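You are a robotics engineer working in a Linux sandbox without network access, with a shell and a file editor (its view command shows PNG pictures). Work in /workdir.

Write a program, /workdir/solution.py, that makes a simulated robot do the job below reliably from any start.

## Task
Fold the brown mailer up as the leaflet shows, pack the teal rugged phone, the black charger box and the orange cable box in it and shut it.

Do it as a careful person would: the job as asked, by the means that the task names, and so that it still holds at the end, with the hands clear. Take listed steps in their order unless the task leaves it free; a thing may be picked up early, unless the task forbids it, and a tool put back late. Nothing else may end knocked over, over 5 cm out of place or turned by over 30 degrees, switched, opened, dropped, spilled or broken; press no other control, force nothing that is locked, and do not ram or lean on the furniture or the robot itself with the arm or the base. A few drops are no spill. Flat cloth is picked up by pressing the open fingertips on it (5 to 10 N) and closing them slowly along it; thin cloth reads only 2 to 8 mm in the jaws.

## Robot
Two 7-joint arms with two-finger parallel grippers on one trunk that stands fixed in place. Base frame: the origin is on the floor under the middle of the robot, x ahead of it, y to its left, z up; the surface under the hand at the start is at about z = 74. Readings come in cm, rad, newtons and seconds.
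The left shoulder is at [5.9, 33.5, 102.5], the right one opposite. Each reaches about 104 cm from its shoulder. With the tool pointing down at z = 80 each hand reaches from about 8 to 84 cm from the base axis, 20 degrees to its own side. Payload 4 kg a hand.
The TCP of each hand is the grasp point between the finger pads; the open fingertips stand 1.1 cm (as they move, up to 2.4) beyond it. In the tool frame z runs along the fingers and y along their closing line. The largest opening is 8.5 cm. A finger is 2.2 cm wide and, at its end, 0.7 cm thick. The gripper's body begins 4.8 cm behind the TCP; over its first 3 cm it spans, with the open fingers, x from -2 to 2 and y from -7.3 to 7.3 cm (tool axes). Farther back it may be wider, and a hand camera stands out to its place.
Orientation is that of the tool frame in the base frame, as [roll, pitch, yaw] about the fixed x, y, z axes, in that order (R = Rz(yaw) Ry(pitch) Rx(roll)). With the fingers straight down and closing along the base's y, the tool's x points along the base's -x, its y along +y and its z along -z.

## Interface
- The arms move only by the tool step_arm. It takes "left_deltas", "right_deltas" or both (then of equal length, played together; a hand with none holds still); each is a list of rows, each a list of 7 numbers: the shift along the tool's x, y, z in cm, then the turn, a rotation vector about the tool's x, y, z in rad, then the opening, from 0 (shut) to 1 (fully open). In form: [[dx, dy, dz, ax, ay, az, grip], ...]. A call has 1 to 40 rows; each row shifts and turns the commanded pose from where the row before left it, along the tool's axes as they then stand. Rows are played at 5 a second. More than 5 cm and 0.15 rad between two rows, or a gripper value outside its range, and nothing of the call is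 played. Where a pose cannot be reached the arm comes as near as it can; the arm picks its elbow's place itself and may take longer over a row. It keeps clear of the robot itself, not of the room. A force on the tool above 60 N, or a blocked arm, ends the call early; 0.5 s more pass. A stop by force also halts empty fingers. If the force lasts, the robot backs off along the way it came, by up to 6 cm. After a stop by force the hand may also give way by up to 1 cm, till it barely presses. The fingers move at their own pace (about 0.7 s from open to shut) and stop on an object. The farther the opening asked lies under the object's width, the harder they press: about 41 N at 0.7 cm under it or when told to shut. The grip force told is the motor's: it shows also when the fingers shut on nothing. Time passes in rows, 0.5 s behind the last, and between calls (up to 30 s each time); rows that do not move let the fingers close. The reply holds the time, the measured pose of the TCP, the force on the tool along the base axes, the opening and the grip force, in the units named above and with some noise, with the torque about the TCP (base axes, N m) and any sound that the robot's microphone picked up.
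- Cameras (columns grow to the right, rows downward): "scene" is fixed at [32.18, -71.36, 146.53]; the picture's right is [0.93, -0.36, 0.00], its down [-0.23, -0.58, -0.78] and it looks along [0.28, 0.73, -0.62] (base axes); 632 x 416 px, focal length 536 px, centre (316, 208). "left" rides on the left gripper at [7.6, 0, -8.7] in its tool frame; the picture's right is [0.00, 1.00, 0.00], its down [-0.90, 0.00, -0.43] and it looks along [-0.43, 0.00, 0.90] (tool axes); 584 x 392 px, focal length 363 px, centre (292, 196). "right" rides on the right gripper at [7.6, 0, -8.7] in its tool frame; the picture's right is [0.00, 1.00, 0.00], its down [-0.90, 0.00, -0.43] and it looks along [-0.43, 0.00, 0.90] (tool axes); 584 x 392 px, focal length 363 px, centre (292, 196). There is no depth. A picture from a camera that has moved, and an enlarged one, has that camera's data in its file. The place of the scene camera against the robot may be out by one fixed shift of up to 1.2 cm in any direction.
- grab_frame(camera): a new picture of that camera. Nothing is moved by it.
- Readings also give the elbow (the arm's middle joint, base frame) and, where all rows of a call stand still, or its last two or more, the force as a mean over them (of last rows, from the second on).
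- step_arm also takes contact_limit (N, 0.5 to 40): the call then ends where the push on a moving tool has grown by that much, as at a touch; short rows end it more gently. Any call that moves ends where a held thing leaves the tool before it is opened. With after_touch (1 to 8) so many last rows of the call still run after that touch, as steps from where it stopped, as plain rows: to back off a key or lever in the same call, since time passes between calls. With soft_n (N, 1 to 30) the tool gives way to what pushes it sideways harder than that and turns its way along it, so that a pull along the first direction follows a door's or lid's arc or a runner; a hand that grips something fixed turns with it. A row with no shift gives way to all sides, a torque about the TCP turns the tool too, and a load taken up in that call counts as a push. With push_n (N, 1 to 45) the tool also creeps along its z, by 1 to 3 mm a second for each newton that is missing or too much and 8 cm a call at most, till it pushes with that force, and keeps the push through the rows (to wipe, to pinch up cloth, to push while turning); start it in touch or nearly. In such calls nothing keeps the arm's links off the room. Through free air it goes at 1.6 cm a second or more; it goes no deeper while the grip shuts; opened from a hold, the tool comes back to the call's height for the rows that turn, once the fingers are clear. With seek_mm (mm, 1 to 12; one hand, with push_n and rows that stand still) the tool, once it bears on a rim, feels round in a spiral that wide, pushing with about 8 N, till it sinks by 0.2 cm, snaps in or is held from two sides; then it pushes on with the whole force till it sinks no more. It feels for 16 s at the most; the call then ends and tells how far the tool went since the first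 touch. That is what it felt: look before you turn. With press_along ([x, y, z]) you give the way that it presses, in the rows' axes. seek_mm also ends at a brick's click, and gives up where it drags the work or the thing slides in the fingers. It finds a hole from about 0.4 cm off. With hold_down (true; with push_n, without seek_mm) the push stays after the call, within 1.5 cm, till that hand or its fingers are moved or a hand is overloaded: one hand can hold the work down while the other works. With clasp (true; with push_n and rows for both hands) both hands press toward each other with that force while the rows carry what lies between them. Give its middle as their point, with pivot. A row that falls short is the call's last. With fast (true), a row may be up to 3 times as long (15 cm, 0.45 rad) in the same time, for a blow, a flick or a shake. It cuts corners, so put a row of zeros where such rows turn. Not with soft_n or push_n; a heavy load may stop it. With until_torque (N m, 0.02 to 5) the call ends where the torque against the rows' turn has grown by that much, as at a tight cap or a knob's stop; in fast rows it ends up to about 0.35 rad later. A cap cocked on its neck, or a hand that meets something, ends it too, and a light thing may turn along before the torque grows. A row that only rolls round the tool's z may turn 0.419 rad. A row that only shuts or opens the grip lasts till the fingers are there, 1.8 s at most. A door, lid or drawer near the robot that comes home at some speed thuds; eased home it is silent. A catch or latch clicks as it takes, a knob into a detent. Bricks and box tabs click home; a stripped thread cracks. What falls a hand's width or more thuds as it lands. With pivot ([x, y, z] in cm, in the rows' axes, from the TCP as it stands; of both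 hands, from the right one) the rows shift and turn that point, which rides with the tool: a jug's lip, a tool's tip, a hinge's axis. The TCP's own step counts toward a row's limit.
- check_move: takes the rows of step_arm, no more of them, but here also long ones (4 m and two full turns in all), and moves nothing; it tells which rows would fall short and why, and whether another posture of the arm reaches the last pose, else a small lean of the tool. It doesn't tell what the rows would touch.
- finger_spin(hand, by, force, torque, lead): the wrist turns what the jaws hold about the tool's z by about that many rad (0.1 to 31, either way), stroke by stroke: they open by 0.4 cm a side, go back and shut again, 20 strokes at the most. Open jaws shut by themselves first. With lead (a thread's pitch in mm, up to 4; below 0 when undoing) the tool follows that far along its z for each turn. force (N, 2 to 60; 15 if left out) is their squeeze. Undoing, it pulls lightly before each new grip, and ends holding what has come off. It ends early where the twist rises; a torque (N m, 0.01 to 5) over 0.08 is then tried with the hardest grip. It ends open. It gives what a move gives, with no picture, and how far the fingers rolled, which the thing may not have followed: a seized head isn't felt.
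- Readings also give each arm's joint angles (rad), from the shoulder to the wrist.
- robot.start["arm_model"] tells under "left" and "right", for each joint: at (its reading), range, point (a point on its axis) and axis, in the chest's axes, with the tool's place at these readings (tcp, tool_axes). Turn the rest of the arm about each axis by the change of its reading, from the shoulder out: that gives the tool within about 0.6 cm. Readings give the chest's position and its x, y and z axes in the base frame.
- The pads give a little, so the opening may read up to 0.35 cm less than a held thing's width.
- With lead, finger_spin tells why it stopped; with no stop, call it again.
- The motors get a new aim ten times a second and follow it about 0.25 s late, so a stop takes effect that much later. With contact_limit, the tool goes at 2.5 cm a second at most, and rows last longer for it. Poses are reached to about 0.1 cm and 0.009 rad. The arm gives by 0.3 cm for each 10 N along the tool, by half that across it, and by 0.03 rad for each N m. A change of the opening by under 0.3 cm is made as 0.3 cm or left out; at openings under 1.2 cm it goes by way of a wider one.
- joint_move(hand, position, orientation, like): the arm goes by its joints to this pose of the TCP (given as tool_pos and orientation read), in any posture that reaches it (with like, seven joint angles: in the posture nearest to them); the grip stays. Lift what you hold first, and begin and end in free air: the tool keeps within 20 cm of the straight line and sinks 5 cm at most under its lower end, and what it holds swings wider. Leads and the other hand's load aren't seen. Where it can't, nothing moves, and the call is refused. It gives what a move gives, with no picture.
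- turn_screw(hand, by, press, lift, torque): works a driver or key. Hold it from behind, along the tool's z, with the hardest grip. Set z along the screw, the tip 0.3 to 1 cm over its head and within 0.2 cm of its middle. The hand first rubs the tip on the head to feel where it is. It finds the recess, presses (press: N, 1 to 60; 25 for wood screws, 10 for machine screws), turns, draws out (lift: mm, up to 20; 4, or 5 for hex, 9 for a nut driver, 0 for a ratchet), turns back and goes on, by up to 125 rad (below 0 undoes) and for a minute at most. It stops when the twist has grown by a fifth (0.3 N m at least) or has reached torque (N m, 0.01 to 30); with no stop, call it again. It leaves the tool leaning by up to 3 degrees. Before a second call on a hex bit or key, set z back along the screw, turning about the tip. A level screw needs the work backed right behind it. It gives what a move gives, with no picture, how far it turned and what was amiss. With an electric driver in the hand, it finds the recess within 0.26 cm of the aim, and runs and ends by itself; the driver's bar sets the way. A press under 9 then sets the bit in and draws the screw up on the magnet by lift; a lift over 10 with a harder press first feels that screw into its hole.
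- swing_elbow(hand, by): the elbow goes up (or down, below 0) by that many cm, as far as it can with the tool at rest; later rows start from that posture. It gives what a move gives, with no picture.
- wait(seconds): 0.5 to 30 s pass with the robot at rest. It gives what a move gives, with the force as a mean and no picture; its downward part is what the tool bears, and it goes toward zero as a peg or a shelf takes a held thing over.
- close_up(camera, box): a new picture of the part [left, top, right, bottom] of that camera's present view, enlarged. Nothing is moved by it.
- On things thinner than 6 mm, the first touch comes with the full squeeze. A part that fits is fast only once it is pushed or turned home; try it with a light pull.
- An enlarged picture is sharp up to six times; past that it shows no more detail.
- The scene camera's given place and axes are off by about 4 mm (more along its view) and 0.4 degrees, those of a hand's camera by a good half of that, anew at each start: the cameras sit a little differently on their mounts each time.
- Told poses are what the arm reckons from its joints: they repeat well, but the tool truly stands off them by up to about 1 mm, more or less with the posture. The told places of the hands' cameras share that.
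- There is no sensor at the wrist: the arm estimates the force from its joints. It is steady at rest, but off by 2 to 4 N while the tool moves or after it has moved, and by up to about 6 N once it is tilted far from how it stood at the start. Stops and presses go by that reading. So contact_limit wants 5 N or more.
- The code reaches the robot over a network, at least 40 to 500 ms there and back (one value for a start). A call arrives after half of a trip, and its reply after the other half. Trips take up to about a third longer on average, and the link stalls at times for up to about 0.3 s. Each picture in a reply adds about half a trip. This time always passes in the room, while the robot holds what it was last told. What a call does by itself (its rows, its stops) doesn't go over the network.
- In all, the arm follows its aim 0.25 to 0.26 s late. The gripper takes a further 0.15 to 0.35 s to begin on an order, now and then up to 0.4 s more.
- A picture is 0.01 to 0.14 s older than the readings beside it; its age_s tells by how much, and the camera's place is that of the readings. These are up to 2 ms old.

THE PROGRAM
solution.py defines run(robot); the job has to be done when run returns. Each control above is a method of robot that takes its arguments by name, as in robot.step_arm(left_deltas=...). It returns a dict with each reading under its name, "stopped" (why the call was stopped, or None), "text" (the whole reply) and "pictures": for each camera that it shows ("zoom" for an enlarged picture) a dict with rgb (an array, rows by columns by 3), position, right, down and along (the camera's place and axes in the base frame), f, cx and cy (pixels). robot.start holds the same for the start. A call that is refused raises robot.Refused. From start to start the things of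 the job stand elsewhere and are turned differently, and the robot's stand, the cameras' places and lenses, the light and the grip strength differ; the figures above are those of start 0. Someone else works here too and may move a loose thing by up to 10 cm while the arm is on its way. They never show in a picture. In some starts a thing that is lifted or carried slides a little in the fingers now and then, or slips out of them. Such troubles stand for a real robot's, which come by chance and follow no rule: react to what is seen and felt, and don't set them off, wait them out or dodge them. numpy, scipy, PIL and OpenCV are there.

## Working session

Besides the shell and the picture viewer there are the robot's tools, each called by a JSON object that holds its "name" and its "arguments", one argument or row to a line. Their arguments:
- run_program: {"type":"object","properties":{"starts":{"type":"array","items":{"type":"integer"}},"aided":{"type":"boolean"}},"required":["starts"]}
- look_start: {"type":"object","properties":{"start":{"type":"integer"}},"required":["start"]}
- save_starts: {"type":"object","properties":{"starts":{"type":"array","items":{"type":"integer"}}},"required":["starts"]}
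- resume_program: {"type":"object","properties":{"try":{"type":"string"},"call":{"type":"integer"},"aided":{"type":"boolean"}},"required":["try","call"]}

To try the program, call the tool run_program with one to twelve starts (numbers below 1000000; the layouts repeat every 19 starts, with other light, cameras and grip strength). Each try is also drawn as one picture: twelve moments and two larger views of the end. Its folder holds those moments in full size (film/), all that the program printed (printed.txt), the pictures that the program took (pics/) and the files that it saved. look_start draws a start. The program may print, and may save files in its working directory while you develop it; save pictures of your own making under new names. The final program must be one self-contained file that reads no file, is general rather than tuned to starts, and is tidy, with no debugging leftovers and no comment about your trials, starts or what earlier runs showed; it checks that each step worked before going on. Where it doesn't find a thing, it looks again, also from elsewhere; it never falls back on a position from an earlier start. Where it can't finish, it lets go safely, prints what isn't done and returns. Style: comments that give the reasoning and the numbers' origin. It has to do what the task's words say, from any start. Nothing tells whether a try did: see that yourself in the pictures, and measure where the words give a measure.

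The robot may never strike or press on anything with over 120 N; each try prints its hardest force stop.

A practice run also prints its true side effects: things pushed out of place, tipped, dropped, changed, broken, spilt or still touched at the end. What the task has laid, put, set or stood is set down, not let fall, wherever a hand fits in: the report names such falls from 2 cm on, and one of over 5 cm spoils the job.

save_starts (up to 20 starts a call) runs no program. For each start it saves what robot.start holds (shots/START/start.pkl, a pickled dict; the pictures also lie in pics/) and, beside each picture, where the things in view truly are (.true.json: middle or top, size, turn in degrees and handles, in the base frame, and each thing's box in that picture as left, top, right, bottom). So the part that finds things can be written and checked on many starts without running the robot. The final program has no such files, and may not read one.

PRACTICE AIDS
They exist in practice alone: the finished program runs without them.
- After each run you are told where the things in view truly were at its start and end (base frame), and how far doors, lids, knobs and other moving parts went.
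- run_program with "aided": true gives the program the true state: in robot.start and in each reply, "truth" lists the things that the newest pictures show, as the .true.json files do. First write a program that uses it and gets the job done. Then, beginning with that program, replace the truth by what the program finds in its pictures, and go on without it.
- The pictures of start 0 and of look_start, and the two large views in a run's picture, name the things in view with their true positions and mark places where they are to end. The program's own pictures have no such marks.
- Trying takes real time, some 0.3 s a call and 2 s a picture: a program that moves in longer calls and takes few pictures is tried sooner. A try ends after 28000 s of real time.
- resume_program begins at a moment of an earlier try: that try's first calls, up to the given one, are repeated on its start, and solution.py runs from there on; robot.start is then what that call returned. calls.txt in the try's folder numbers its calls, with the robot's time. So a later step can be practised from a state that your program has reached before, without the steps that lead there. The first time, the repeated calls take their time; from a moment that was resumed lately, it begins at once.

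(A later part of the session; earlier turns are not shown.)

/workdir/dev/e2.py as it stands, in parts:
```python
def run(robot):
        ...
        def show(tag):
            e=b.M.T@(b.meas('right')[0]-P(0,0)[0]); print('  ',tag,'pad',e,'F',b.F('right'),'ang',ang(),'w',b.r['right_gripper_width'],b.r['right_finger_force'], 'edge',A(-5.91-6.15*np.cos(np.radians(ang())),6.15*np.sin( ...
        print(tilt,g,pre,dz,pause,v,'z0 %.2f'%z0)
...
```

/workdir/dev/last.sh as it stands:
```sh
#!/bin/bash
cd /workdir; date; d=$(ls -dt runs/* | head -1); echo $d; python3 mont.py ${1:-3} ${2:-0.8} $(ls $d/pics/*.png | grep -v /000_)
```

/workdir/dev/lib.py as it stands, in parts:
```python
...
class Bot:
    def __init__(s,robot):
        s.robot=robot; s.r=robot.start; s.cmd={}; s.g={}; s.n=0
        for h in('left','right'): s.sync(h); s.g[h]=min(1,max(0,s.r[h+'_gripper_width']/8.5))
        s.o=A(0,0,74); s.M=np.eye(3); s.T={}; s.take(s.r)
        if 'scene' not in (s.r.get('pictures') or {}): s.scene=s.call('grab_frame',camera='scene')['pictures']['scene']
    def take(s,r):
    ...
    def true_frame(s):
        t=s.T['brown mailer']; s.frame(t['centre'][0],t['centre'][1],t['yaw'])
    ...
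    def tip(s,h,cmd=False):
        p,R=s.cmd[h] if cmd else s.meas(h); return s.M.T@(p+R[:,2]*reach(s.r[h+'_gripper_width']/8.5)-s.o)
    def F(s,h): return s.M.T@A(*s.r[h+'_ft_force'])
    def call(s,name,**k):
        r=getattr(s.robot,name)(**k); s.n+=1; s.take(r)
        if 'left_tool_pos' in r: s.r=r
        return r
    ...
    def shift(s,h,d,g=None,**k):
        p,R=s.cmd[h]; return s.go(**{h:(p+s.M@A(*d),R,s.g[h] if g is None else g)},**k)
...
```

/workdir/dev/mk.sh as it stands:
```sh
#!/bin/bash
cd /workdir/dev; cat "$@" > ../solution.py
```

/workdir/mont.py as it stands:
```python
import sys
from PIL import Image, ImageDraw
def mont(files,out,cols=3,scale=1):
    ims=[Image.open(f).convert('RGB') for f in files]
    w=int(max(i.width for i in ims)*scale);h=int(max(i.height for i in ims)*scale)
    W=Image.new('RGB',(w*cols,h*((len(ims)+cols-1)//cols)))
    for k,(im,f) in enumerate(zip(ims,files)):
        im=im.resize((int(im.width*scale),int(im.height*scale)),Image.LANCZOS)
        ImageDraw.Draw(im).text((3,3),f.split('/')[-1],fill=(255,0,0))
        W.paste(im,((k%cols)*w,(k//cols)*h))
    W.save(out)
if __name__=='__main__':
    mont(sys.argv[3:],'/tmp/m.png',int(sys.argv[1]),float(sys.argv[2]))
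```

{"name": "resume_program", "arguments": {
  "try": "018_start16",
  "call": 67,
  "aided": true
}}

```text
start 16: the program ran to its end; ended at 189 s after 12 calls; force stops 0; side effects: mailer is still touched; picture: runs/019_start16/film.png
truly, at the start (base frame, cm): brown mailer middle [41.4, 8.6, 74.1], turned -98.0 degrees; teal rugged phone middle [56.2, 34.4, 74.8], turned -107.0 degrees; brown mailer inside top [41.8, 8.5, 74.3], turned -98.0 degrees; black charger box middle [65.7, -16.9, 75.3], turned -84.0 degrees; orange cable box middle [37.8, -25.9, 74.9], turned 179.0 degrees; brown mailer left back ear middle [51.9, 19.4, 74.1], turned to 0.0 degrees (shut 90.0, open 0.0); brown mailer left wall top middle [43.6, 24.9, 74.1], turned to 0.0 degrees (shut 90.0, open 0.0); brown mailer left outer wall middle [43.1, 21.4, 74.1], turned to -0.0 degrees (shut 90.0, open 0.0); brown mailer left inner wall middle [44.1, 28.3, 74.1], turned to 0.0 degrees (shut 90.0, open 0.0); brown mailer left lid wing middle [60.7, 17.1, 74.1], turned to 0.0 degrees (shut 90.0, open 0.0); brown mailer back wall middle [50.4, 7.4, 74.1], turned to -0.0 degrees (shut 90.0, open 0.0); brown mailer left front ear middle [34.2, 21.8, 74.1], turned to -0.0 degrees (shut 90.0, open 0.0); brown mailer right back ear middle [48.7, -4.6, 74.1], turned to -0.0 degrees (shut 90.0, open 0.0); brown mailer right inner wall middle [38.8, -11.2, 74.1], turned to 0.0 degrees (shut 90.0, open 0.0); brown mailer right lid wing middle [57.8, -4.8, 74.1], turned to 0.0 degrees (shut 90.0, open 0.0); brown mailer right wall top middle [39.2, -7.8, 74.1], turned to 0.0 degrees (shut 90.0, open 0.0)
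truly, at the end (base frame, cm): brown mailer middle [42.8, 8.6, 74.1], turned -101.0 degrees; teal rugged phone middle [56.2, 34.4, 74.8], turned -107.0 degrees; brown mailer inside top [43.2, 8.6, 74.3], turned -101.0 degrees; black charger box middle [65.7, -16.9, 75.3], turned -84.0 degrees; orange cable box middle [37.8, -25.9, 74.9], turned 179.0 degrees; brown mailer left inner wall middle [45.0, 19.5, 81.1], turned to 70.6 degrees (shut 90.0, open 0.0); brown mailer front wall middle [36.6, 9.9, 77.2], turned to 81.8 degrees (shut 90.0, open 0.0); brown mailer right front ear middle [37.2, -0.1, 77.5], turned to 86.8 degrees (shut 90.0, open 0.0); brown mailer right back ear middle [44.5, -1.4, 77.5], turned to 89.2 degrees (shut 90.0, open 0.0); brown mailer left lid wing middle [52.0, 18.0, 86.2], turned to 7.9 degrees (shut 90.0, open 0.0); brown mailer back wall middle [49.0, 7.4, 77.3], turned to 81.9 degrees (shut 90.0, open 0.0); brown mailer left wall top middle [45.5, 22.2, 79.4], turned to 32.1 degrees (shut 90.0, open 0.0); brown mailer left front ear middle [41.0, 18.8, 77.5], turned to 87.6 degrees (shut 90.0, open 0.0); brown mailer right outer wall middle [40.2, -4.1, 74.2], turned to 0.5 degrees (shut 90.0, open 0.0); brown mailer left outer wall middle [45.1, 20.2, 76.6], turned to 51.2 degrees (shut 90.0, open 0.0); brown mailer lid middle [50.1, 7.1, 86.1], turned to 0.9 degrees (shut 90.0, open 0.0)
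truly, parts that move: brown mailer left back ear turns from 90 (shut) to 0 (open) degrees: 0 at the start, -0.8 to 143.8 on the way, 81.2 at the end; brown mailer left wall top turns from 90 (shut) to 0 (open) degrees: 0 at the start, 0 to 60.4 on the way, 32.1 at the end; brown mailer left outer wall turns from 90 (shut) to 0 (open) degrees: -0 at the start, -0.1 to 91.4 on the way, 51.2 at the end; brown mailer left inner wall turns from 90 (shut) to 0 (open) degrees: 0 at the start, 0 to 123.1 on the way, 70.6 at the end; brown mailer left lid wing turns from 90 (shut) to 0 (open) degrees: 0 at the start, 0 to 22.7 on the way, 7.9 at the end; brown mailer back wall turns from 90 (shut) to 0 (open) degrees: -0 at the start, -0 to 143 on the way, 81.9 at the end; brown mailer left front ear turns from 90 (shut) to 0 (open) degrees: -0 at the start, -12 to 167 on the way, 87.6 at the end; brown mailer right back ear turns from 90 (shut) to 0 (open) degrees: -0 at the start, -18.1 to 155.7 on the way, 89.2 at the end
#2 start L[-9.49 -0.37  2.96] F[-1.2 -2.5  1.5] M[0.  0.  0.1] -101/0 Li=122 Lt=57 Lo=90 F=82 B=81 lid=1 Lbe=90 Rfe=87 Rbe=89 Lw=8
#3 down 0.92 37.7 L[-9.49 -0.37  2.95] F[-1.2 -4.9 12.7] M[0.  0.  0.1] -101/0 Li=121 Lt=58 Lo=90 F=82 B=81 lid=1 Lbe=90 Rfe=87 Rbe=89 Lw=8
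#4 down 0.92 37.2 L[-9.49 -0.37  2.94] F[-1.8 -6.5 21. ] M[0.  0.  0.1] -101/0 Li=121 Lt=59 Lo=90 F=82 B=82 lid=1 Lbe=90 Rfe=87 Rbe=89 Lw=8
#5 down 0.92 37.3 L[-9.49 -0.36  2.93] F[-2.1 -9.8 28.9] M[0.  0.  0.1] -101/0 Li=120 Lt=59 Lo=90 F=82 B=82 lid=1 Lbe=90 Rfe=87 Rbe=89 Lw=8
#6 down 0.92 37.4 L[-9.49 -0.35  2.92] F[ -2.3 -11.3  38.3] M[0.  0.  0.1] -101/0 Li=120 Lt=60 Lo=90 F=82 B=82 lid=1 Lbe=90 Rfe=87 Rbe=89 Lw=8
#7 down 0.92 37.6 L[-9.49 -0.34  2.91] F[ -2.6 -13.5  46.3] M[0.  0.  0.1] -101/0 Li=120 Lt=60 Lo=90 F=82 B=82 lid=1 Lbe=90 Rfe=87 Rbe=89 Lw=8
#9 open L[-9.46 -0.35  3.04] F[ 2.4 -1.2  1.9] M[0.  0.  0.1] -101/0 Li=109 Lt=50 Lo=89 F=82 B=82 lid=1 Lbe=89 Rfe=87 Rbe=89 Lw=8
#10 up L[-9.42 -0.44 10.08] F[ 0.4 -0.7  0.1] M[0.  0.  0.1] -101/0 Li=71 Lt=32 Lo=51 F=82 B=82 lid=1 Lbe=81 Rfe=87 Rbe=89 Lw=8
```

```bash
cd /workdir; dev/last.sh 3 0.7
```

```text
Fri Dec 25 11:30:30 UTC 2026
runs/019_start16
```

View /tmp/m.png

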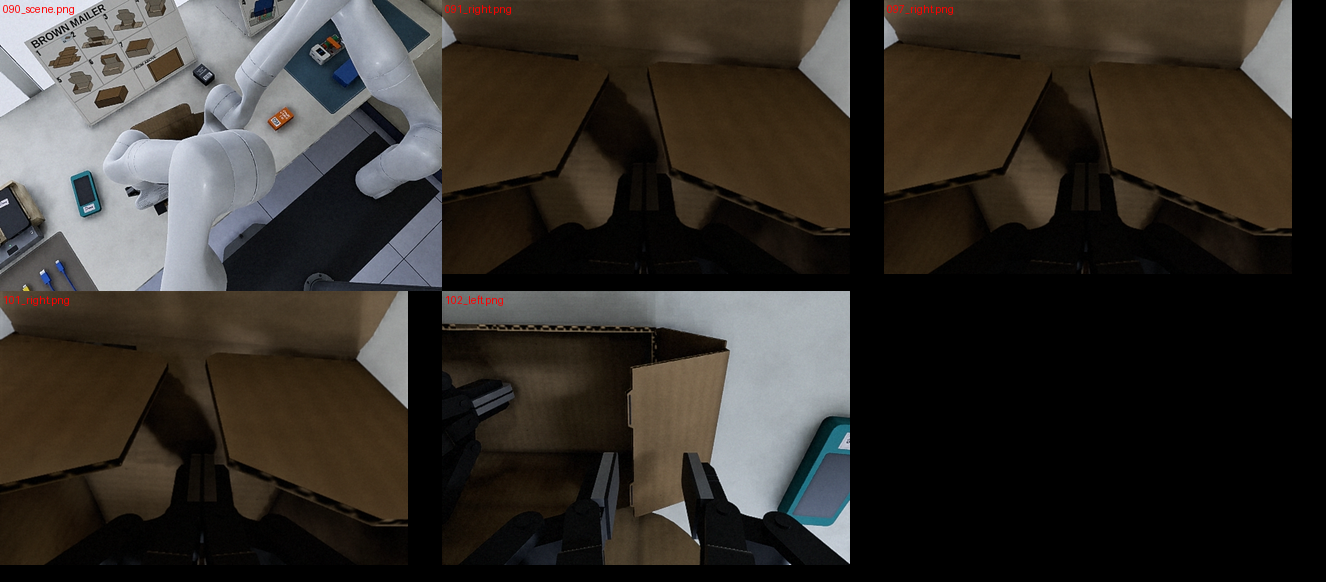

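```bash
cd /workdir; cat > dev/e7.py <<'E'
def run(robot):
    b=Bot(robot); b.true_frame(); h='left'; b.g[h]=0
    def rep(tag):
        t=b.T; print(tag,'w',b.r[h+"_gripper_width"],b.r[h+"_finger_force"],b.tip(h),b.F(h),[t['brown mailer left '+k]['now'] for k in('outer wall','wall top','inner wall')])
    b.shift(h,(0,0,0),g=.16,hold=3); rep('gap')
    b.shift(h,(0,0,2.7),v=1); rep('up')
    for i in range(5): b.shift(h,(0,0,-.7),v=.4); rep('iron')
    b.shift(h,(0,0,1.5),v=1)
    b.shift(h,(0,0,0),g=.1,hold=5); rep('light')
    for i in range(6): b.shift(h,(0,0,-.45),v=.45); rep('drag')
    b.shift(h,(0,0,0),g=.4,hold=3); rep('open'); b.shift(h,(0,0,9)); rep('up')
    b.call('grab_frame',camera='left')
E
dev/mk.sh lib.py steps.py e7.py
```

```text
(no output)
```

{"name": "resume_program", "arguments": {
  "try": "018_start16",
  "call": 67,
  "aided": true
}}

```text
start 16: the program ran to its end; ended at 205 s after 19 calls; force stops 0; side effects: mailer is still touched; picture: runs/020_start16/film.png
truly, at the start (base frame, cm): brown mailer middle [41.4, 8.6, 74.1], turned -98.0 degrees; teal rugged phone middle [56.2, 34.4, 74.8], turned -107.0 degrees; brown mailer inside top [41.8, 8.5, 74.3], turned -98.0 degrees; black charger box middle [65.7, -16.9, 75.3], turned -84.0 degrees; orange cable box middle [37.8, -25.9, 74.9], turned 179.0 degrees; brown mailer left back ear middle [51.9, 19.4, 74.1], turned to 0.0 degrees (shut 90.0, open 0.0); brown mailer left wall top middle [43.6, 24.9, 74.1], turned to 0.0 degrees (shut 90.0, open 0.0); brown mailer left outer wall middle [43.1, 21.4, 74.1], turned to -0.0 degrees (shut 90.0, open 0.0); brown mailer left inner wall middle [44.1, 28.3, 74.1], turned to 0.0 degrees (shut 90.0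, open 0.0); brown mailer left lid wing middle [60.7, 17.1, 74.1], turned to 0.0 degrees (shut 90.0, open 0.0); brown mailer back wall middle [50.4, 7.4, 74.1], turned to -0.0 degrees (shut 90.0, open 0.0); brown mailer left front ear middle [34.2, 21.8, 74.1], turned to -0.0 degrees (shut 90.0, open 0.0); brown mailer right back ear middle [48.7, -4.6, 74.1], turned to -0.0 degrees (shut 90.0, open 0.0); brown mailer right inner wall middle [38.8, -11.2, 74.1], turned to 0.0 degrees (shut 90.0, open 0.0); brown mailer right lid wing middle [57.8, -4.8, 74.1], turned to 0.0 degrees (shut 90.0, open 0.0); brown mailer right wall top middle [39.2, -7.8, 74.1], turned to 0.0 degrees (shut 90.0, open 0.0)
truly, at the end (base frame, cm): brown mailer middle [42.8, 8.7, 74.1], turned -101.0 degrees; teal rugged phone middle [56.2, 34.4, 74.8], turned -107.0 degrees; brown mailer inside top [43.2, 8.6, 74.3], turned -101.0 degrees; black charger box middle [65.7, -16.9, 75.3], turned -84.0 degrees; orange cable box middle [37.8, -25.9, 74.9], turned 179.0 degrees; brown mailer left inner wall middle [45.0, 19.5, 81.1], turned to 71.5 degrees (shut 90.0, open 0.0); brown mailer front wall middle [36.6, 10.0, 77.2], turned to 81.8 degrees (shut 90.0, open 0.0); brown mailer right front ear middle [37.2, 0.0, 77.5], turned to 86.7 degrees (shut 90.0, open 0.0); brown mailer right back ear middle [44.6, -1.4, 77.5], turned to 89.1 degrees (shut 90.0, open 0.0); brown mailer left lid wing middle [52.0, 18.1, 86.2], turned to 7.9 degrees (shut 90.0, open 0.0); brown mailer back wall middle [49.0, 7.4, 77.3], turned to 81.9 degrees (shut 90.0, open 0.0); brown mailer left wall top middle [45.5, 22.2, 79.4], turned to 31.7 degrees (shut 90.0, open 0.0); brown mailer right outer wall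 middle [40.2, -4.0, 74.2], turned to 0.4 degrees (shut 90.0, open 0.0); brown mailer left front ear middle [41.0, 18.9, 77.5], turned to 87.4 degrees (shut 90.0, open 0.0); brown mailer left outer wall middle [45.1, 20.3, 76.6], turned to 51.3 degrees (shut 90.0, open 0.0); brown mailer lid middle [50.2, 7.2, 86.1], turned to 0.8 degrees (shut 90.0, open 0.0)
truly, parts that move: brown mailer left back ear turns from 90 (shut) to 0 (open) degrees: 0 at the start, 0 to 0 on the way, 0 at the end; brown mailer left wall top turns from 90 (shut) to 0 (open) degrees: 0 at the start, 0 to 60.4 on the way, 31.7 at the end; brown mailer left outer wall turns from 90 (shut) to 0 (open) degrees: -0 at the start, -0 to 90.5 on the way, 51.3 at the end; brown mailer left inner wall turns from 90 (shut) to 0 (open) degrees: 0 at the start, 0 to 123.1 on the way, 71.5 at the end; brown mailer left lid wing turns from 90 (shut) to 0 (open) degrees: 0 at the start, 0 to 7.9 on the way, 7.9 at the end; brown mailer back wall turns from 90 (shut) to 0 (open) degrees: -0 at the start, -0 to 82 on the way, 81.9 at the end; brown mailer left front ear turns from 90 (shut) to 0 (open) degrees: -0 at the start, -0 to 90 on the way, 87.4 at the end; brown mailer right back ear turns from 90 (shut) to 0 (open) degrees: -0 at the start, -0 to 89.2 on the way, 89.1 at the end
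gap w 1.44 1.6 [-9.24 -0.36  3.01] [ 2.21 -1.4  -0.1 ] [90.3, 50.4, 120.3]
up w 1.48 3.4 [-9.39 -0.37  5.63] [ 1.77 -1.79 -1.2 ] [88.8, 38.8, 110.7]
iron w 1.4 2.6 [-9.35 -0.33  5.14] [-1.53 -0.5   3.3 ] [89.6, 46.9, 112.8]
   NOTE 5 ['stopped in row 2 (left hand): the held thing left the tool; the commanded pose is now the measured one']
iron w 1.4 1.9 [-9.35 -0.3   4.45] [ 1.04 -0.1   0.1 ] [89.8, 50.5, 115.7]
iron w 1.4 2.1 [-9.33 -0.33  3.81] [ 1.33 -0.05  4.2 ] [90.0, 51.3, 117.9]
iron w 1.37 0.8 [-9.34 -0.33  3.09] [ 0.58 -0.91  2.8 ] [90.3, 52.0, 119.7]
iron w 1.37 1.8 [-9.33 -0.35  2.47] [ 1.1 -0.4  2.1] [90.3, 52.2, 120.5]
light w 1.04 9.1 [-9.46 -0.39  3.76] [-0.86 -3.94 -1.2 ] [90.4, 55.1, 121.3]
drag w 1.01 7.4 [-9.49 -0.38  3.74] [-1.68 -5.52  7.4 ] [90.4, 56.9, 120.7]
drag w 1.01 4.8 [-9.52 -0.23  3.28] [-0.62 -3.08  7.  ] [90.4, 58.6, 119.8]
drag w 0.95 5.3 [-9.51 -0.14  2.87] [-0.41 -2.63  7.7 ] [90.4, 58.9, 119.9]
drag w 0.95 4.4 [-9.55 -0.1   2.41] [-0.63 -0.94  7.9 ] [90.4, 59.3, 119.9]
   NOTE 15 ['stopped in row 1 (left hand): the held thing left the tool; the commanded pose is now the measured one']
drag w 0.95 3.2 [-9.56 -0.07  1.95] [ 0.27 -0.35 -1.  ] [90.4, 60.1, 119.4]
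drag w 0.92 4.6 [-9.57 -0.05  1.82] [-0.48 -1.72  6.4 ] [90.4, 60.4, 119.2]
open w 3.4 0.9 [-9.53 -0.1   1.91] [ 2.19 -1.82  0.5 ] [89.5, 51.5, 112.2]
up w 3.4 0.0 [-9.65 -0.11 10.58] [ 0.79 -1.99 -0.1 ] [51.3, 31.7, 71.6]
```

```bash
cd /workdir; ls; ls dev runs; cat dev/lib.py
```

```text
dev
dry.py
mont.py
ortho.py
pics
runs
shots
solution.py
start0
dev:
e1.py
e2.py
e3.py
e4.py
e5.py
e6.py
e7.py
last.sh
lib.py
mk.sh
steps.py

runs:
002_start0
003_start0
004_start0
005_start16
006_start13
006_start16
006_start9
007_start16
007_start9
008_start16
009_start16
010_start16
010_start9
011_start16
012_start16
013_start16
014_start16
015_start16
016_start16
017_start16
018_start16
019_start16
020_start16
import numpy as np, cv2
from scipy.spatial.transform import Rotation as Rot
np.set_printoptions(precision=2,suppress=True,linewidth=200)
A=lambda *v: np.array(v,float)
def unit(v):
    v=np.asarray(v,float); return v/np.linalg.norm(v)
def rot(axis,deg): return Rot.from_rotvec(unit(axis)*np.radians(deg)).as_matrix()
def ori(z,x):
    z=unit(z); x=np.asarray(x,float); x=unit(x-z*(x@z)); return np.column_stack([x,np.cross(z,x),z])
def reach(g):
    return np.sqrt(5.75**2-(g*8.5/2-0.57)**2)-3.3
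SH={'left inner wall':'Li','left wall top':'Lt','left outer wall':'Lo','right inner wall':'Ri','right wall top':'Rt','right outer wall':'Ro','front wall':'F','back wall':'B','lid':'lid','tuck flap':'tuck','left front ear':'Lfe','left back ear':'Lbe','right front ear':'Rfe','right back ear':'Rbe','left lid wing':'Lw','right lid wing':'Rw'}
class Bot:
    def __init__(s,robot):
        s.robot=robot; s.r=robot.start; s.cmd={}; s.g={}; s.n=0
        for h in('left','right'): s.sync(h); s.g[h]=min(1,max(0,s.r[h+'_gripper_width']/8.5))
        s.o=A(0,0,74); s.M=np.eye(3); s.T={}; s.take(s.r)
        if 'scene' not in (s.r.get('pictures') or {}): s.scene=s.call('grab_frame',camera='scene')['pictures']['scene']
    def take(s,r):
        s.fresh=set()
        for t in r.get('truth',[]): s.T[t['name']]=t; s.fresh.add(t['name'])
    def frame(s,x,y,yaw): s.o=A(x,y,74); s.M=rot((0,0,1),yaw)
    def true_frame(s):
        t=s.T['brown mailer']; s.frame(t['centre'][0],t['centre'][1],t['yaw'])
    def meas(s,h): return A(*s.r[h+'_tool_pos']),Rot.from_euler('xyz',s.r[h+'_orientation']).as_matrix()
    def sync(s,h): s.cmd[h]=s.meas(h)
    def P(s,tip,R,g=0,off=(0,0,0)):
        """pose of TCP in base frame from tip place in mailer frame; off: point in the tool frame relative to the tip middle"""
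        Rw=s.M@R
        return (s.o+s.M@A(*tip)-Rw@(A(0,0,reach(g))+A(*off)),Rw,g)
    def tip(s,h,cmd=False):
        p,R=s.cmd[h] if cmd else s.meas(h); return s.M.T@(p+R[:,2]*reach(s.r[h+'_gripper_width']/8.5)-s.o)
    def F(s,h): return s.M.T@A(*s.r[h+'_ft_force'])
    def call(s,name,**k):
        r=getattr(s.robot,name)(**k); s.n+=1; s.take(r)
        if 'left_tool_pos' in r: s.r=r
        return r
    def go(s,left=None,right=None,v=4.5,w=.14,hold=0,**k):
        W={h:(x if isinstance(x,list) else [x]) for h,x in(('left',left),('right',right)) if x is not None}
        m=max(len(x) for x in W.values())
        for h in W: W[h]=W[h]+[W[h][-1]]*(m-len(W[h]))
        cur={h:s.cmd[h] for h in W}; rows={h:[] for h in W}; poses={h:[] for h in W}
        for i in range(m):
            d={h:(W[h][i][0]-cur[h][0],Rot.from_matrix(cur[h][1].T@W[h][i][1]).as_rotvec()) for h in W}
            n=max(int(max(np.linalg.norm(a)/v,np.linalg.norm(b)/w)-1e-6)+1 for a,b in d.values())
            for h in W:
                p,R=cur[h]; a,b=d[h]
                for j in range(n):
                    rows[h].append([float(x) for x in (*(R.T@a/n),*(b/n),W[h][i][2])]); p=p+a/n; R=R@Rot.from_rotvec(b/n).as_matrix(); poses[h].append((p,R))
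                cur[h]=(p,R)
        for h in W:
            rows[h]+=[[0]*6+[rows[h][-1][6]]]*hold; poses[h]+=[poses[h][-1]]*hold
        N=len(next(iter(rows.values())))
        for a in range(0,N,40):
            r=s.call('step_arm',**{h+'_deltas':rows[h][a:a+40] for h in W},**k)
            for h in W: s.cmd[h]=poses[h][min(a+40,N)-1]; s.g[h]=rows[h][min(a+40,N)-1][6]
            notes=[l for l in r['text'].split('\n') if not l.startswith(('t:','left_','right_','chest','left joints','right joints'))]
            notes=[l[:150] for l in notes if 'as much as was asked' not in l and not l.startswith('stops so far')]
            if notes: print('   NOTE',s.n,notes)
            if r['stopped'] or 'push_n' in k or any('reach' in l for l in notes):
                for h in W: s.sync(h)
                if r['stopped']: return False
        return True
    def shift(s,h,d,g=None,**k):
        p,R=s.cmd[h]; return s.go(**{h:(p+s.M@A(*d),R,s.g[h] if g is None else g)},**k)
    def press(s,h,n,rows=3,**k):
        r=s.call('step_arm',**{h+'_deltas':[[0]*6+[s.g[h]]]*rows},push_n=n,press_along=[float(x) for x in s.cmd[h][1].T@A(0,0,-1)],**k); s.sync(h); return r
    def pad(s,pt,R,g,out):
        """pose that puts the tip edge of the pad on the side `out` at pt"""
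        sg=np.sign(R[:,1]@A(*out)); return s.P(pt,R,g,off=(0,sg*g*4.25,0))
    def pin(s,h,xy,R,g=0,n=25):
        s.go(**{h:s.P((*xy,1.2),R,g)})
        s.shift(h,(0,0,-1.5),v=.25,contact_limit=6)
        s.press(h,n,hold_down=True)
    def rep(s,tag='',hands=('left','right')):
        a=' '.join(f"{v}={s.T['brown mailer '+k]['now']:.0f}" for k,v in SH.items() if 'brown mailer '+k in s.fresh and abs(s.T['brown mailer '+k]['now'])>0.5)
        m=s.T.get('brown mailer')
        mm='' if m is None else f"M{s.M.T@(A(*m['centre'])-s.o)} {m['yaw']:.0f}/{m['tilt']:.0f}"
        print(f"#{s.n} {tag}",*[f"{h[0].upper()}{s.tip(h)} F{np.round(s.F(h),1)}" for h in hands],mm,a)
    def snap(s,pt=(0,0,3),span=40,cam='scene'):
        c=s.robot.start['pictures']['scene'] if not hasattr(s,'scene') else s.scene
        d=s.o+s.M@A(*pt)-c['position']; z=d@c['along']; u=c['cx']+c['f']*(d@c['right'])/z; v=c['cy']+c['f']*(d@c['down'])/z
        w=c['f']*span/z/2; h=w*416/632
        u=np.clip(u,w,632-w); v=np.clip(v,h,416-h)
        return s.call('close_up',camera='scene',box=[int(u-w),int(v-h),int(u+w),int(v+h)])
class Hinge:
    """a crease: point o on it, u = direction of the flat panel, n = its inner normal"""
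    def __init__(s,o,u,n=(0,0,1)): s.o=A(*o); s.u=unit(u); s.n=unit(n)
    def dir(s,th): t=np.radians(th); return s.u*np.cos(t)+s.n*np.sin(t)
    def nor(s,th): return s.dir(th+90)
    def at(s,th,r,d=.15): return s.o+s.dir(th)*r-s.nor(th)*d
def lift(b,h,H,L,cam,g=.6,tilt=.12,pre=1.0,top=40):
    R=ori(A(0,0,-1)-tilt*H.u,cam); P=lambda p:b.pad(p,R,g,H.u)
    e=H.o*A(1,1,0)+H.u*L
    b.go(**{h:[P(e+H.u*.8+A(0,0,3)),P(e+H.u*.7+A(0,0,.6))]})
    b.shift(h,(0,0,-1.2),v=.2,contact_limit=5)
    z0=.6+(b.cmd[h][0]-P(e+A(0,0,.6))[0])[2]
    path=[P(e-H.u*pre+A(0,0,z0))]*2
    for t in (3,6,10,15,22,30,40):
        if t<=top: path.append(P(H.o*A(1,1,0)+H.dir(t)*(L-pre)+A(0,0,z0+pre*np.sin(np.radians(t))*.6)))
    b.go(**{h:path},v=.6)
    return R
UP=A(0,0,1); SIDE={'left':-1,'right':1}
def swing(z):
    ax=np.cross(-UP,z); n=np.linalg.norm(ax)
    return np.zeros(3) if n<1e-9 else ax/n*np.arctan2(n,-z[2])
def away(h,p): return np.arctan2(p[1]+SIDE[h]*33.5,p[0]-6)
def heading(R):
    x=Rot.from_rotvec(-swing(R[:,2])).apply(R[:,0]); return np.arctan2(x[1],x[0])
def near(a,ref): return ref+(a-ref+np.pi)%(2*np.pi)-np.pi
def turn_path(b,h,a,c):
    """poses from a to c, turning the way that keeps the camera off the shoulder"""
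    h0=near(heading(a[1]),away(h,a[0])); h1=near(heading(c[1]),away(h,c[0]))
    if abs(h0-away(h,a[0]))>2.7: h0=near(h0,away(h,a[0])+SIDE[h]*b.r[h+'_joint angles'][6])
    s0,s1=swing(a[1][:,2]),swing(c[1][:,2])
    n=int(max(np.linalg.norm(c[0]-a[0])/4.5,(abs(h1-h0)+np.linalg.norm(s1-s0))/.14))+1; out=[]
    for t in np.arange(1,n+1)/n:
        k=h0+t*(h1-h0)
        out.append((a[0]+t*(c[0]-a[0]),Rot.from_rotvec(s0+t*(s1-s0)).as_matrix()@ori(-UP,(np.cos(k),np.sin(k),0)),c[2]))
    return out
def via(b,h,*poses):
    a=b.cmd[h]; out=[]
    for c in poses: out+=turn_path(b,h,a,c); a=c
    return out
def above(b,h,dz,g=None):
    return (b.cmd[h][0]+UP*dz,b.cmd[h][1],b.g[h] if g is None else g)
def lift(b,h,H,L,cam,g=.6,tilt=.12,pre=1.0,top=42):
    R=ori(A(0,0,-1)-tilt*H.u,cam); P=lambda p:b.pad(p,R,g,H.u)
    e=H.o*A(1,1,0)+H.u*L
    b.go(**{h:via(b,h,P(e+H.u*.8+A(0,0,9)),P(e+H.u*.7+A(0,0,.6)))})
    b.shift(h,(0,0,-1.2),v=.2,contact_limit=5)
    z0=.6+(b.cmd[h][0]-P(e+A(0,0,.6))[0])[2]
    b.go(**{h:P(e-H.u*pre+A(0,0,z0-.12))},v=.6)
    path=[P(H.o*A(1,1,0)+H.dir(t)*(L-pre)+A(0,0,z0+pre*np.sin(np.radians(t))*.6)) for t in (3,6,10,15,21,28,35,42) if t<=top]
    return R,path
def joints(b,h): print('   q',h,b.r[h+'_joint angles'],b.r[h+'_elbow'])
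```

```bash
cd /workdir; cat dev/steps.py; cat dev/e4.py; cat dev/e7.py
```

```text
HAND={-1:'left',1:'right'}
def hold_R(s): return ori((-.35*s,0,-1),(s,0,0))
def pin(b,s,xy,R=None,other=None,n=32):
    h=HAND[s]; R=hold_R(s) if R is None else R
    p=b.P((*xy,.3),R)
    b.go(**{h:via(b,h,(p[0]-p[1][:,2]*11,p[1],0))},**(other or {}))
    b.pin(h,xy,R,n=n)
def unpin(b,s,to=(14,-3,16)):
    h=HAND[s]; p,R=b.cmd[h]
    b.go(**{h:[(p-R[:,2]*9,R,0),b.P((to[0]*s,to[1],to[2]),b.M.T@R)]}); b.sync(h)
def tip_against(b,pt,R,n,g=0,side=0):
    """fingers whose tip touches, at pt, a face with outward normal n"""
    return b.P(pt+R[:,0]*1.1*np.clip(n@R[:,0]*4,-1,1)+R[:,1]*.75*np.clip(n@R[:,1]*4,-1,1),R)
def front_wall(b,top=146):
    R2=ori((-0.32,0.12,-1),(-1,0,0)); g=.6
    H=Hinge((3.5,-5.91,.15),(0,-1,0))
    R,path=lift(b,'right',H,6.15,(-1,0,0))
    b.go(right=path); b.rep('42',['right'])
    b.go(right=[b.pad((3.5,-12.8,3.4),R,g,H.u),b.pad((7,-12.8,.7),R2,g,H.u)]); b.rep('off',['right']); b.true_frame()
    H.o[0]=7
    at=lambda t:b.pad(H.at(t,5.8)+R2[:,2]*1.0 if t<=90 else H.at(t,4.8),R2,g,H.u)
    b.go(right=[at(t) for t in (14,22,30,42,56,72,90,105,120,132,140,top)],hold=25); b.rep('top',['right'])
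    b.go(right=[at(t) for t in (135,120,100,90)]+[b.pad((7,-7.2,5),R2,g,H.u),b.pad((8,-7.2,9),R2,g,H.u)]); b.rep('rel',['right'])
def ear_pose(b,s,f,th,ph,be,g,d=2.8,r=3.0,pad=False):
    W=Hinge((9.48*s,5.91*f,.15),(0,f,0)); E=Hinge(W.at(th,r,0),(s,0,0),W.nor(th))
    be=np.radians(be); R=ori(-(np.cos(be)*E.dir(ph)+np.sin(be)*W.dir(th)),W.dir(th))
    return b.pad(E.at(ph,d),R,g,-E.nor(ph)) if pad else b.P(E.at(ph,d,0),R,g)
def back_wall(b,top=144):
    H=Hinge((9.48,8.6,.15),(1,0,0))
    R,path=lift(b,'right',H,5.32,(0,1,0)); b.rep('in',['right'])
    b.go(right=path); b.rep('ear',['right'])
    R2=b.M.T@ear_pose(b,1,1,0,75,30,0)[1]; g=.5
    at=lambda t:b.pad(H.at(t,5.0)+R2[:,2]*1.0,R2,g,H.u)
    b.go(right=[b.pad((15.6,8.6,3),R,g,H.u),b.pad((15.3,8.3,1.0),R2,g,H.u)]+[at(t) for t in (22,30,42,56,70)]); b.rep('up',['right'])
    b.go(right=[ear_pose(b,1,1,0,75,30,.3,3.8,pad=True),ear_pose(b,1,1,0,75,30,.2,pad=True)]); b.rep('slid',['right'])
    b.go(right=ear_pose(b,1,1,0,75,30,0),hold=3); b.rep('pinch',['right']); print(b.r['right_gripper_width'])
    unpin(b,-1,(24,-3,18))
    b.call('grab_frame',camera='scene')
    b.go(right=[ear_pose(b,1,1,t,p,30,0) for t,p in ((10,70),(20,62),(30,54),(45,42),(60,30),(75,18),(90,8),(105,-2),(120,-10),(135,-16),(top,-18))],hold=20); b.rep('top',['right'])
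    joints(b,'right'); b.snap((0,0,5),50); b.rep()
    b.go(right=[ear_pose(b,1,1,t,p,30,0) for t,p in ((130,-14),(115,-6),(100,0),(85,5))])
    b.go(right=ear_pose(b,1,1,85,5,30,.4),hold=2)
    b.go(right=ear_pose(b,1,1,85,5,30,.4,d=8,r=6))
    b.snap((0,0,5),50); b.rep('out',[])
def ears(b,s,top=160,more=1.2):
    h=HAND[s]
    for f in (1,-1):
        R=ori((-.65*s,.35,-1) if f>0 else (-.15*s,0,-1),(s,0,0)); E=Hinge((9.48*s,5.91*f,3.4),(s,0,0),(0,-f,0))
        at=lambda t,r=4.0:tip_against(b,E.at(t,r)+A(0,f*more*max(0,t-100)/60,0),R,-E.nor(t))
        b.go(**{h:via(b,h,b.P((19*s,6*f,9),R),b.P((17*s,9.5*f,3.4),R))+[at(-35)]+[at(t) for t in (0,20,40,60,80,100,120,140,152,top)]},hold=10); b.rep('ear',[h])
        e=at(112)
        b.go(**{h:[at(t) for t in (145,125,112)]+[(e[0]-e[1][:,2]*6,e[1],0)]})
    b.rep('ears',[])
def erect(b,s):
    h=HAND[s]; R=ori((-.15*s,0,-1),(s,0,0))
    b.go(**{h:[b.P(p,R) for p in ((7*s,-11,9),(7*s,-10.5,4.5),(7*s,-6.6,4.5),(7*s,-9,5),(12*s,-9,10))]}); b.rep('front up',[h])
    R=ori((-.7*s,-.1,-1),(s,0,0))
    b.go(**{h:[b.P(p,R) for p in ((19*s,0,13),(18*s,15,13),(12*s,15,13),(12*s,8,13),(12*s,5.5,13))]}); b.rep('back up',[h])
    b.go(**{h:[b.P(p,R) for p in ((12*s,8.5,13),(19*s,8.5,13))]}); b.snap((0,0,5),50); b.rep('erect',[])
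def side_lift(b,s):
    h=HAND[s]; H1=Hinge((9.83*s,0,.15),(s,0,0)); H2=Hinge((16.47*s,0,.15),(s,0,0)); g=.6
    R,path=lift(b,h,H2,6.28,(0,-1,0)); b.rep('in',[h])
    b.go(**{h:path}); b.rep('42',[h])
    b.go(**{h:[b.pad((23.6*s,0,3),R,g,H1.u),b.pad((23.6*s,0,.15),R,g,H1.u)]}); b.rep('off',[h])
    C=lambda t,p:H1.o+H1.dir(t)*6.64+H1.dir(t+p)*6.28-H1.nor(t+p)*.15
    at=lambda t,p,d=.9:b.pad(C(t,p)-H1.dir(t+p)*.3+R[:,2]*d,R,g,H1.u)
    b.go(**{h:[at(0,10),at(0,20),at(3,32),at(12,36),at(25,36)]}); b.rep('25',[h])
    b.go(**{h:[at(40,34),at(55,30,1.2),at(70,25,1.5),at(86,20,1.5)]}); b.rep('86',[h]); b.snap((8*s,0,5),40)
    b.go(**{h:[at(70,15,1.5),at(55,5,1.5),b.pad((21*s,0,9),R,g,H1.u),b.pad((22*s,0,13),R,g,H1.u)]}); b.rep('rel',[h])
def side_roll(b,s):
    h=HAND[s]; R=ori((0,.08,-1),(0,-1,0)); g=.73; inn=A(-s,0,0)
    P=lambda x,z,g=g:b.pad((x*s,-.3,z),R,g,inn)
    b.go(**{h:[P(22,13),P(21.5,7.5),P(19,7.5),P(17,9),P(14,10.5),P(10.8,11)]}); b.rep('90',[h])
    b.go(**{h:[P(9.3,10.7),P(7.7,9.8),P(6.5,8.4),P(6,6.9)]}); b.rep('over',[h]); b.snap((8*s,0,5),40)
    b.go(**{h:[P(6.1,5.5),P(6.3,4.2),P(6.4,3)]}); b.rep('down',[h]); b.snap((8*s,0,5),40)
    for gg in (.5,.3,.2,0):
        b.go(**{h:b.P((9.5*s,-.3,3),R,gg)},hold=2); b.rep(f'shut {gg} {b.r[h+"_gripper_width"]}',[h])
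    b.go(**{h:b.P((9.5*s,-.3,3),R,.4)},hold=2); b.rep('open',[h]); b.snap((8*s,0,5),40)
    b.go(**{h:b.P((9.5*s,-.3,12),R,.4)}); b.snap((8*s,0,5),40); b.rep('out',[h])
def run(robot):
    b=Bot(robot); b.true_frame()
    pin(b,-1,(-1,3),other=dict(right=via(b,'right',b.P((3.5,-13,10),ori((0,0,-1),(-1,0,0)),.6)))); b.true_frame(); b.rep('pin')
    front_wall(b); b.true_frame(); back_wall(b)
    b.true_frame(); pin(b,-1,(-3,-1)); b.true_frame(); b.rep('pin')
    ears(b,1)
    unpin(b,-1,(19,0,12))
    b.true_frame(); pin(b,1,(3,-1)); b.true_frame(); b.rep('pin')
    ears(b,-1)
    erect(b,-1); b.true_frame(); side_lift(b,-1); b.true_frame(); side_roll(b,-1)
def run(robot):
    b=Bot(robot); b.true_frame(); h='left'; b.g[h]=0
    def rep(tag):
        t=b.T; print(tag,'w',b.r[h+"_gripper_width"],b.r[h+"_finger_force"],b.tip(h),b.F(h),[t['brown mailer left '+k]['now'] for k in('outer wall','wall top','inner wall')])
    b.shift(h,(0,0,0),g=.16,hold=3); rep('gap')
    b.shift(h,(0,0,2.7),v=1); rep('up')
    for i in range(5): b.shift(h,(0,0,-.7),v=.4); rep('iron')
    b.shift(h,(0,0,1.5),v=1)
    b.shift(h,(0,0,0),g=.1,hold=5); rep('light')
    for i in range(6): b.shift(h,(0,0,-.45),v=.45); rep('drag')
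    b.shift(h,(0,0,0),g=.4,hold=3); rep('open'); b.shift(h,(0,0,9)); rep('up')
    b.call('grab_frame',camera='left')
```

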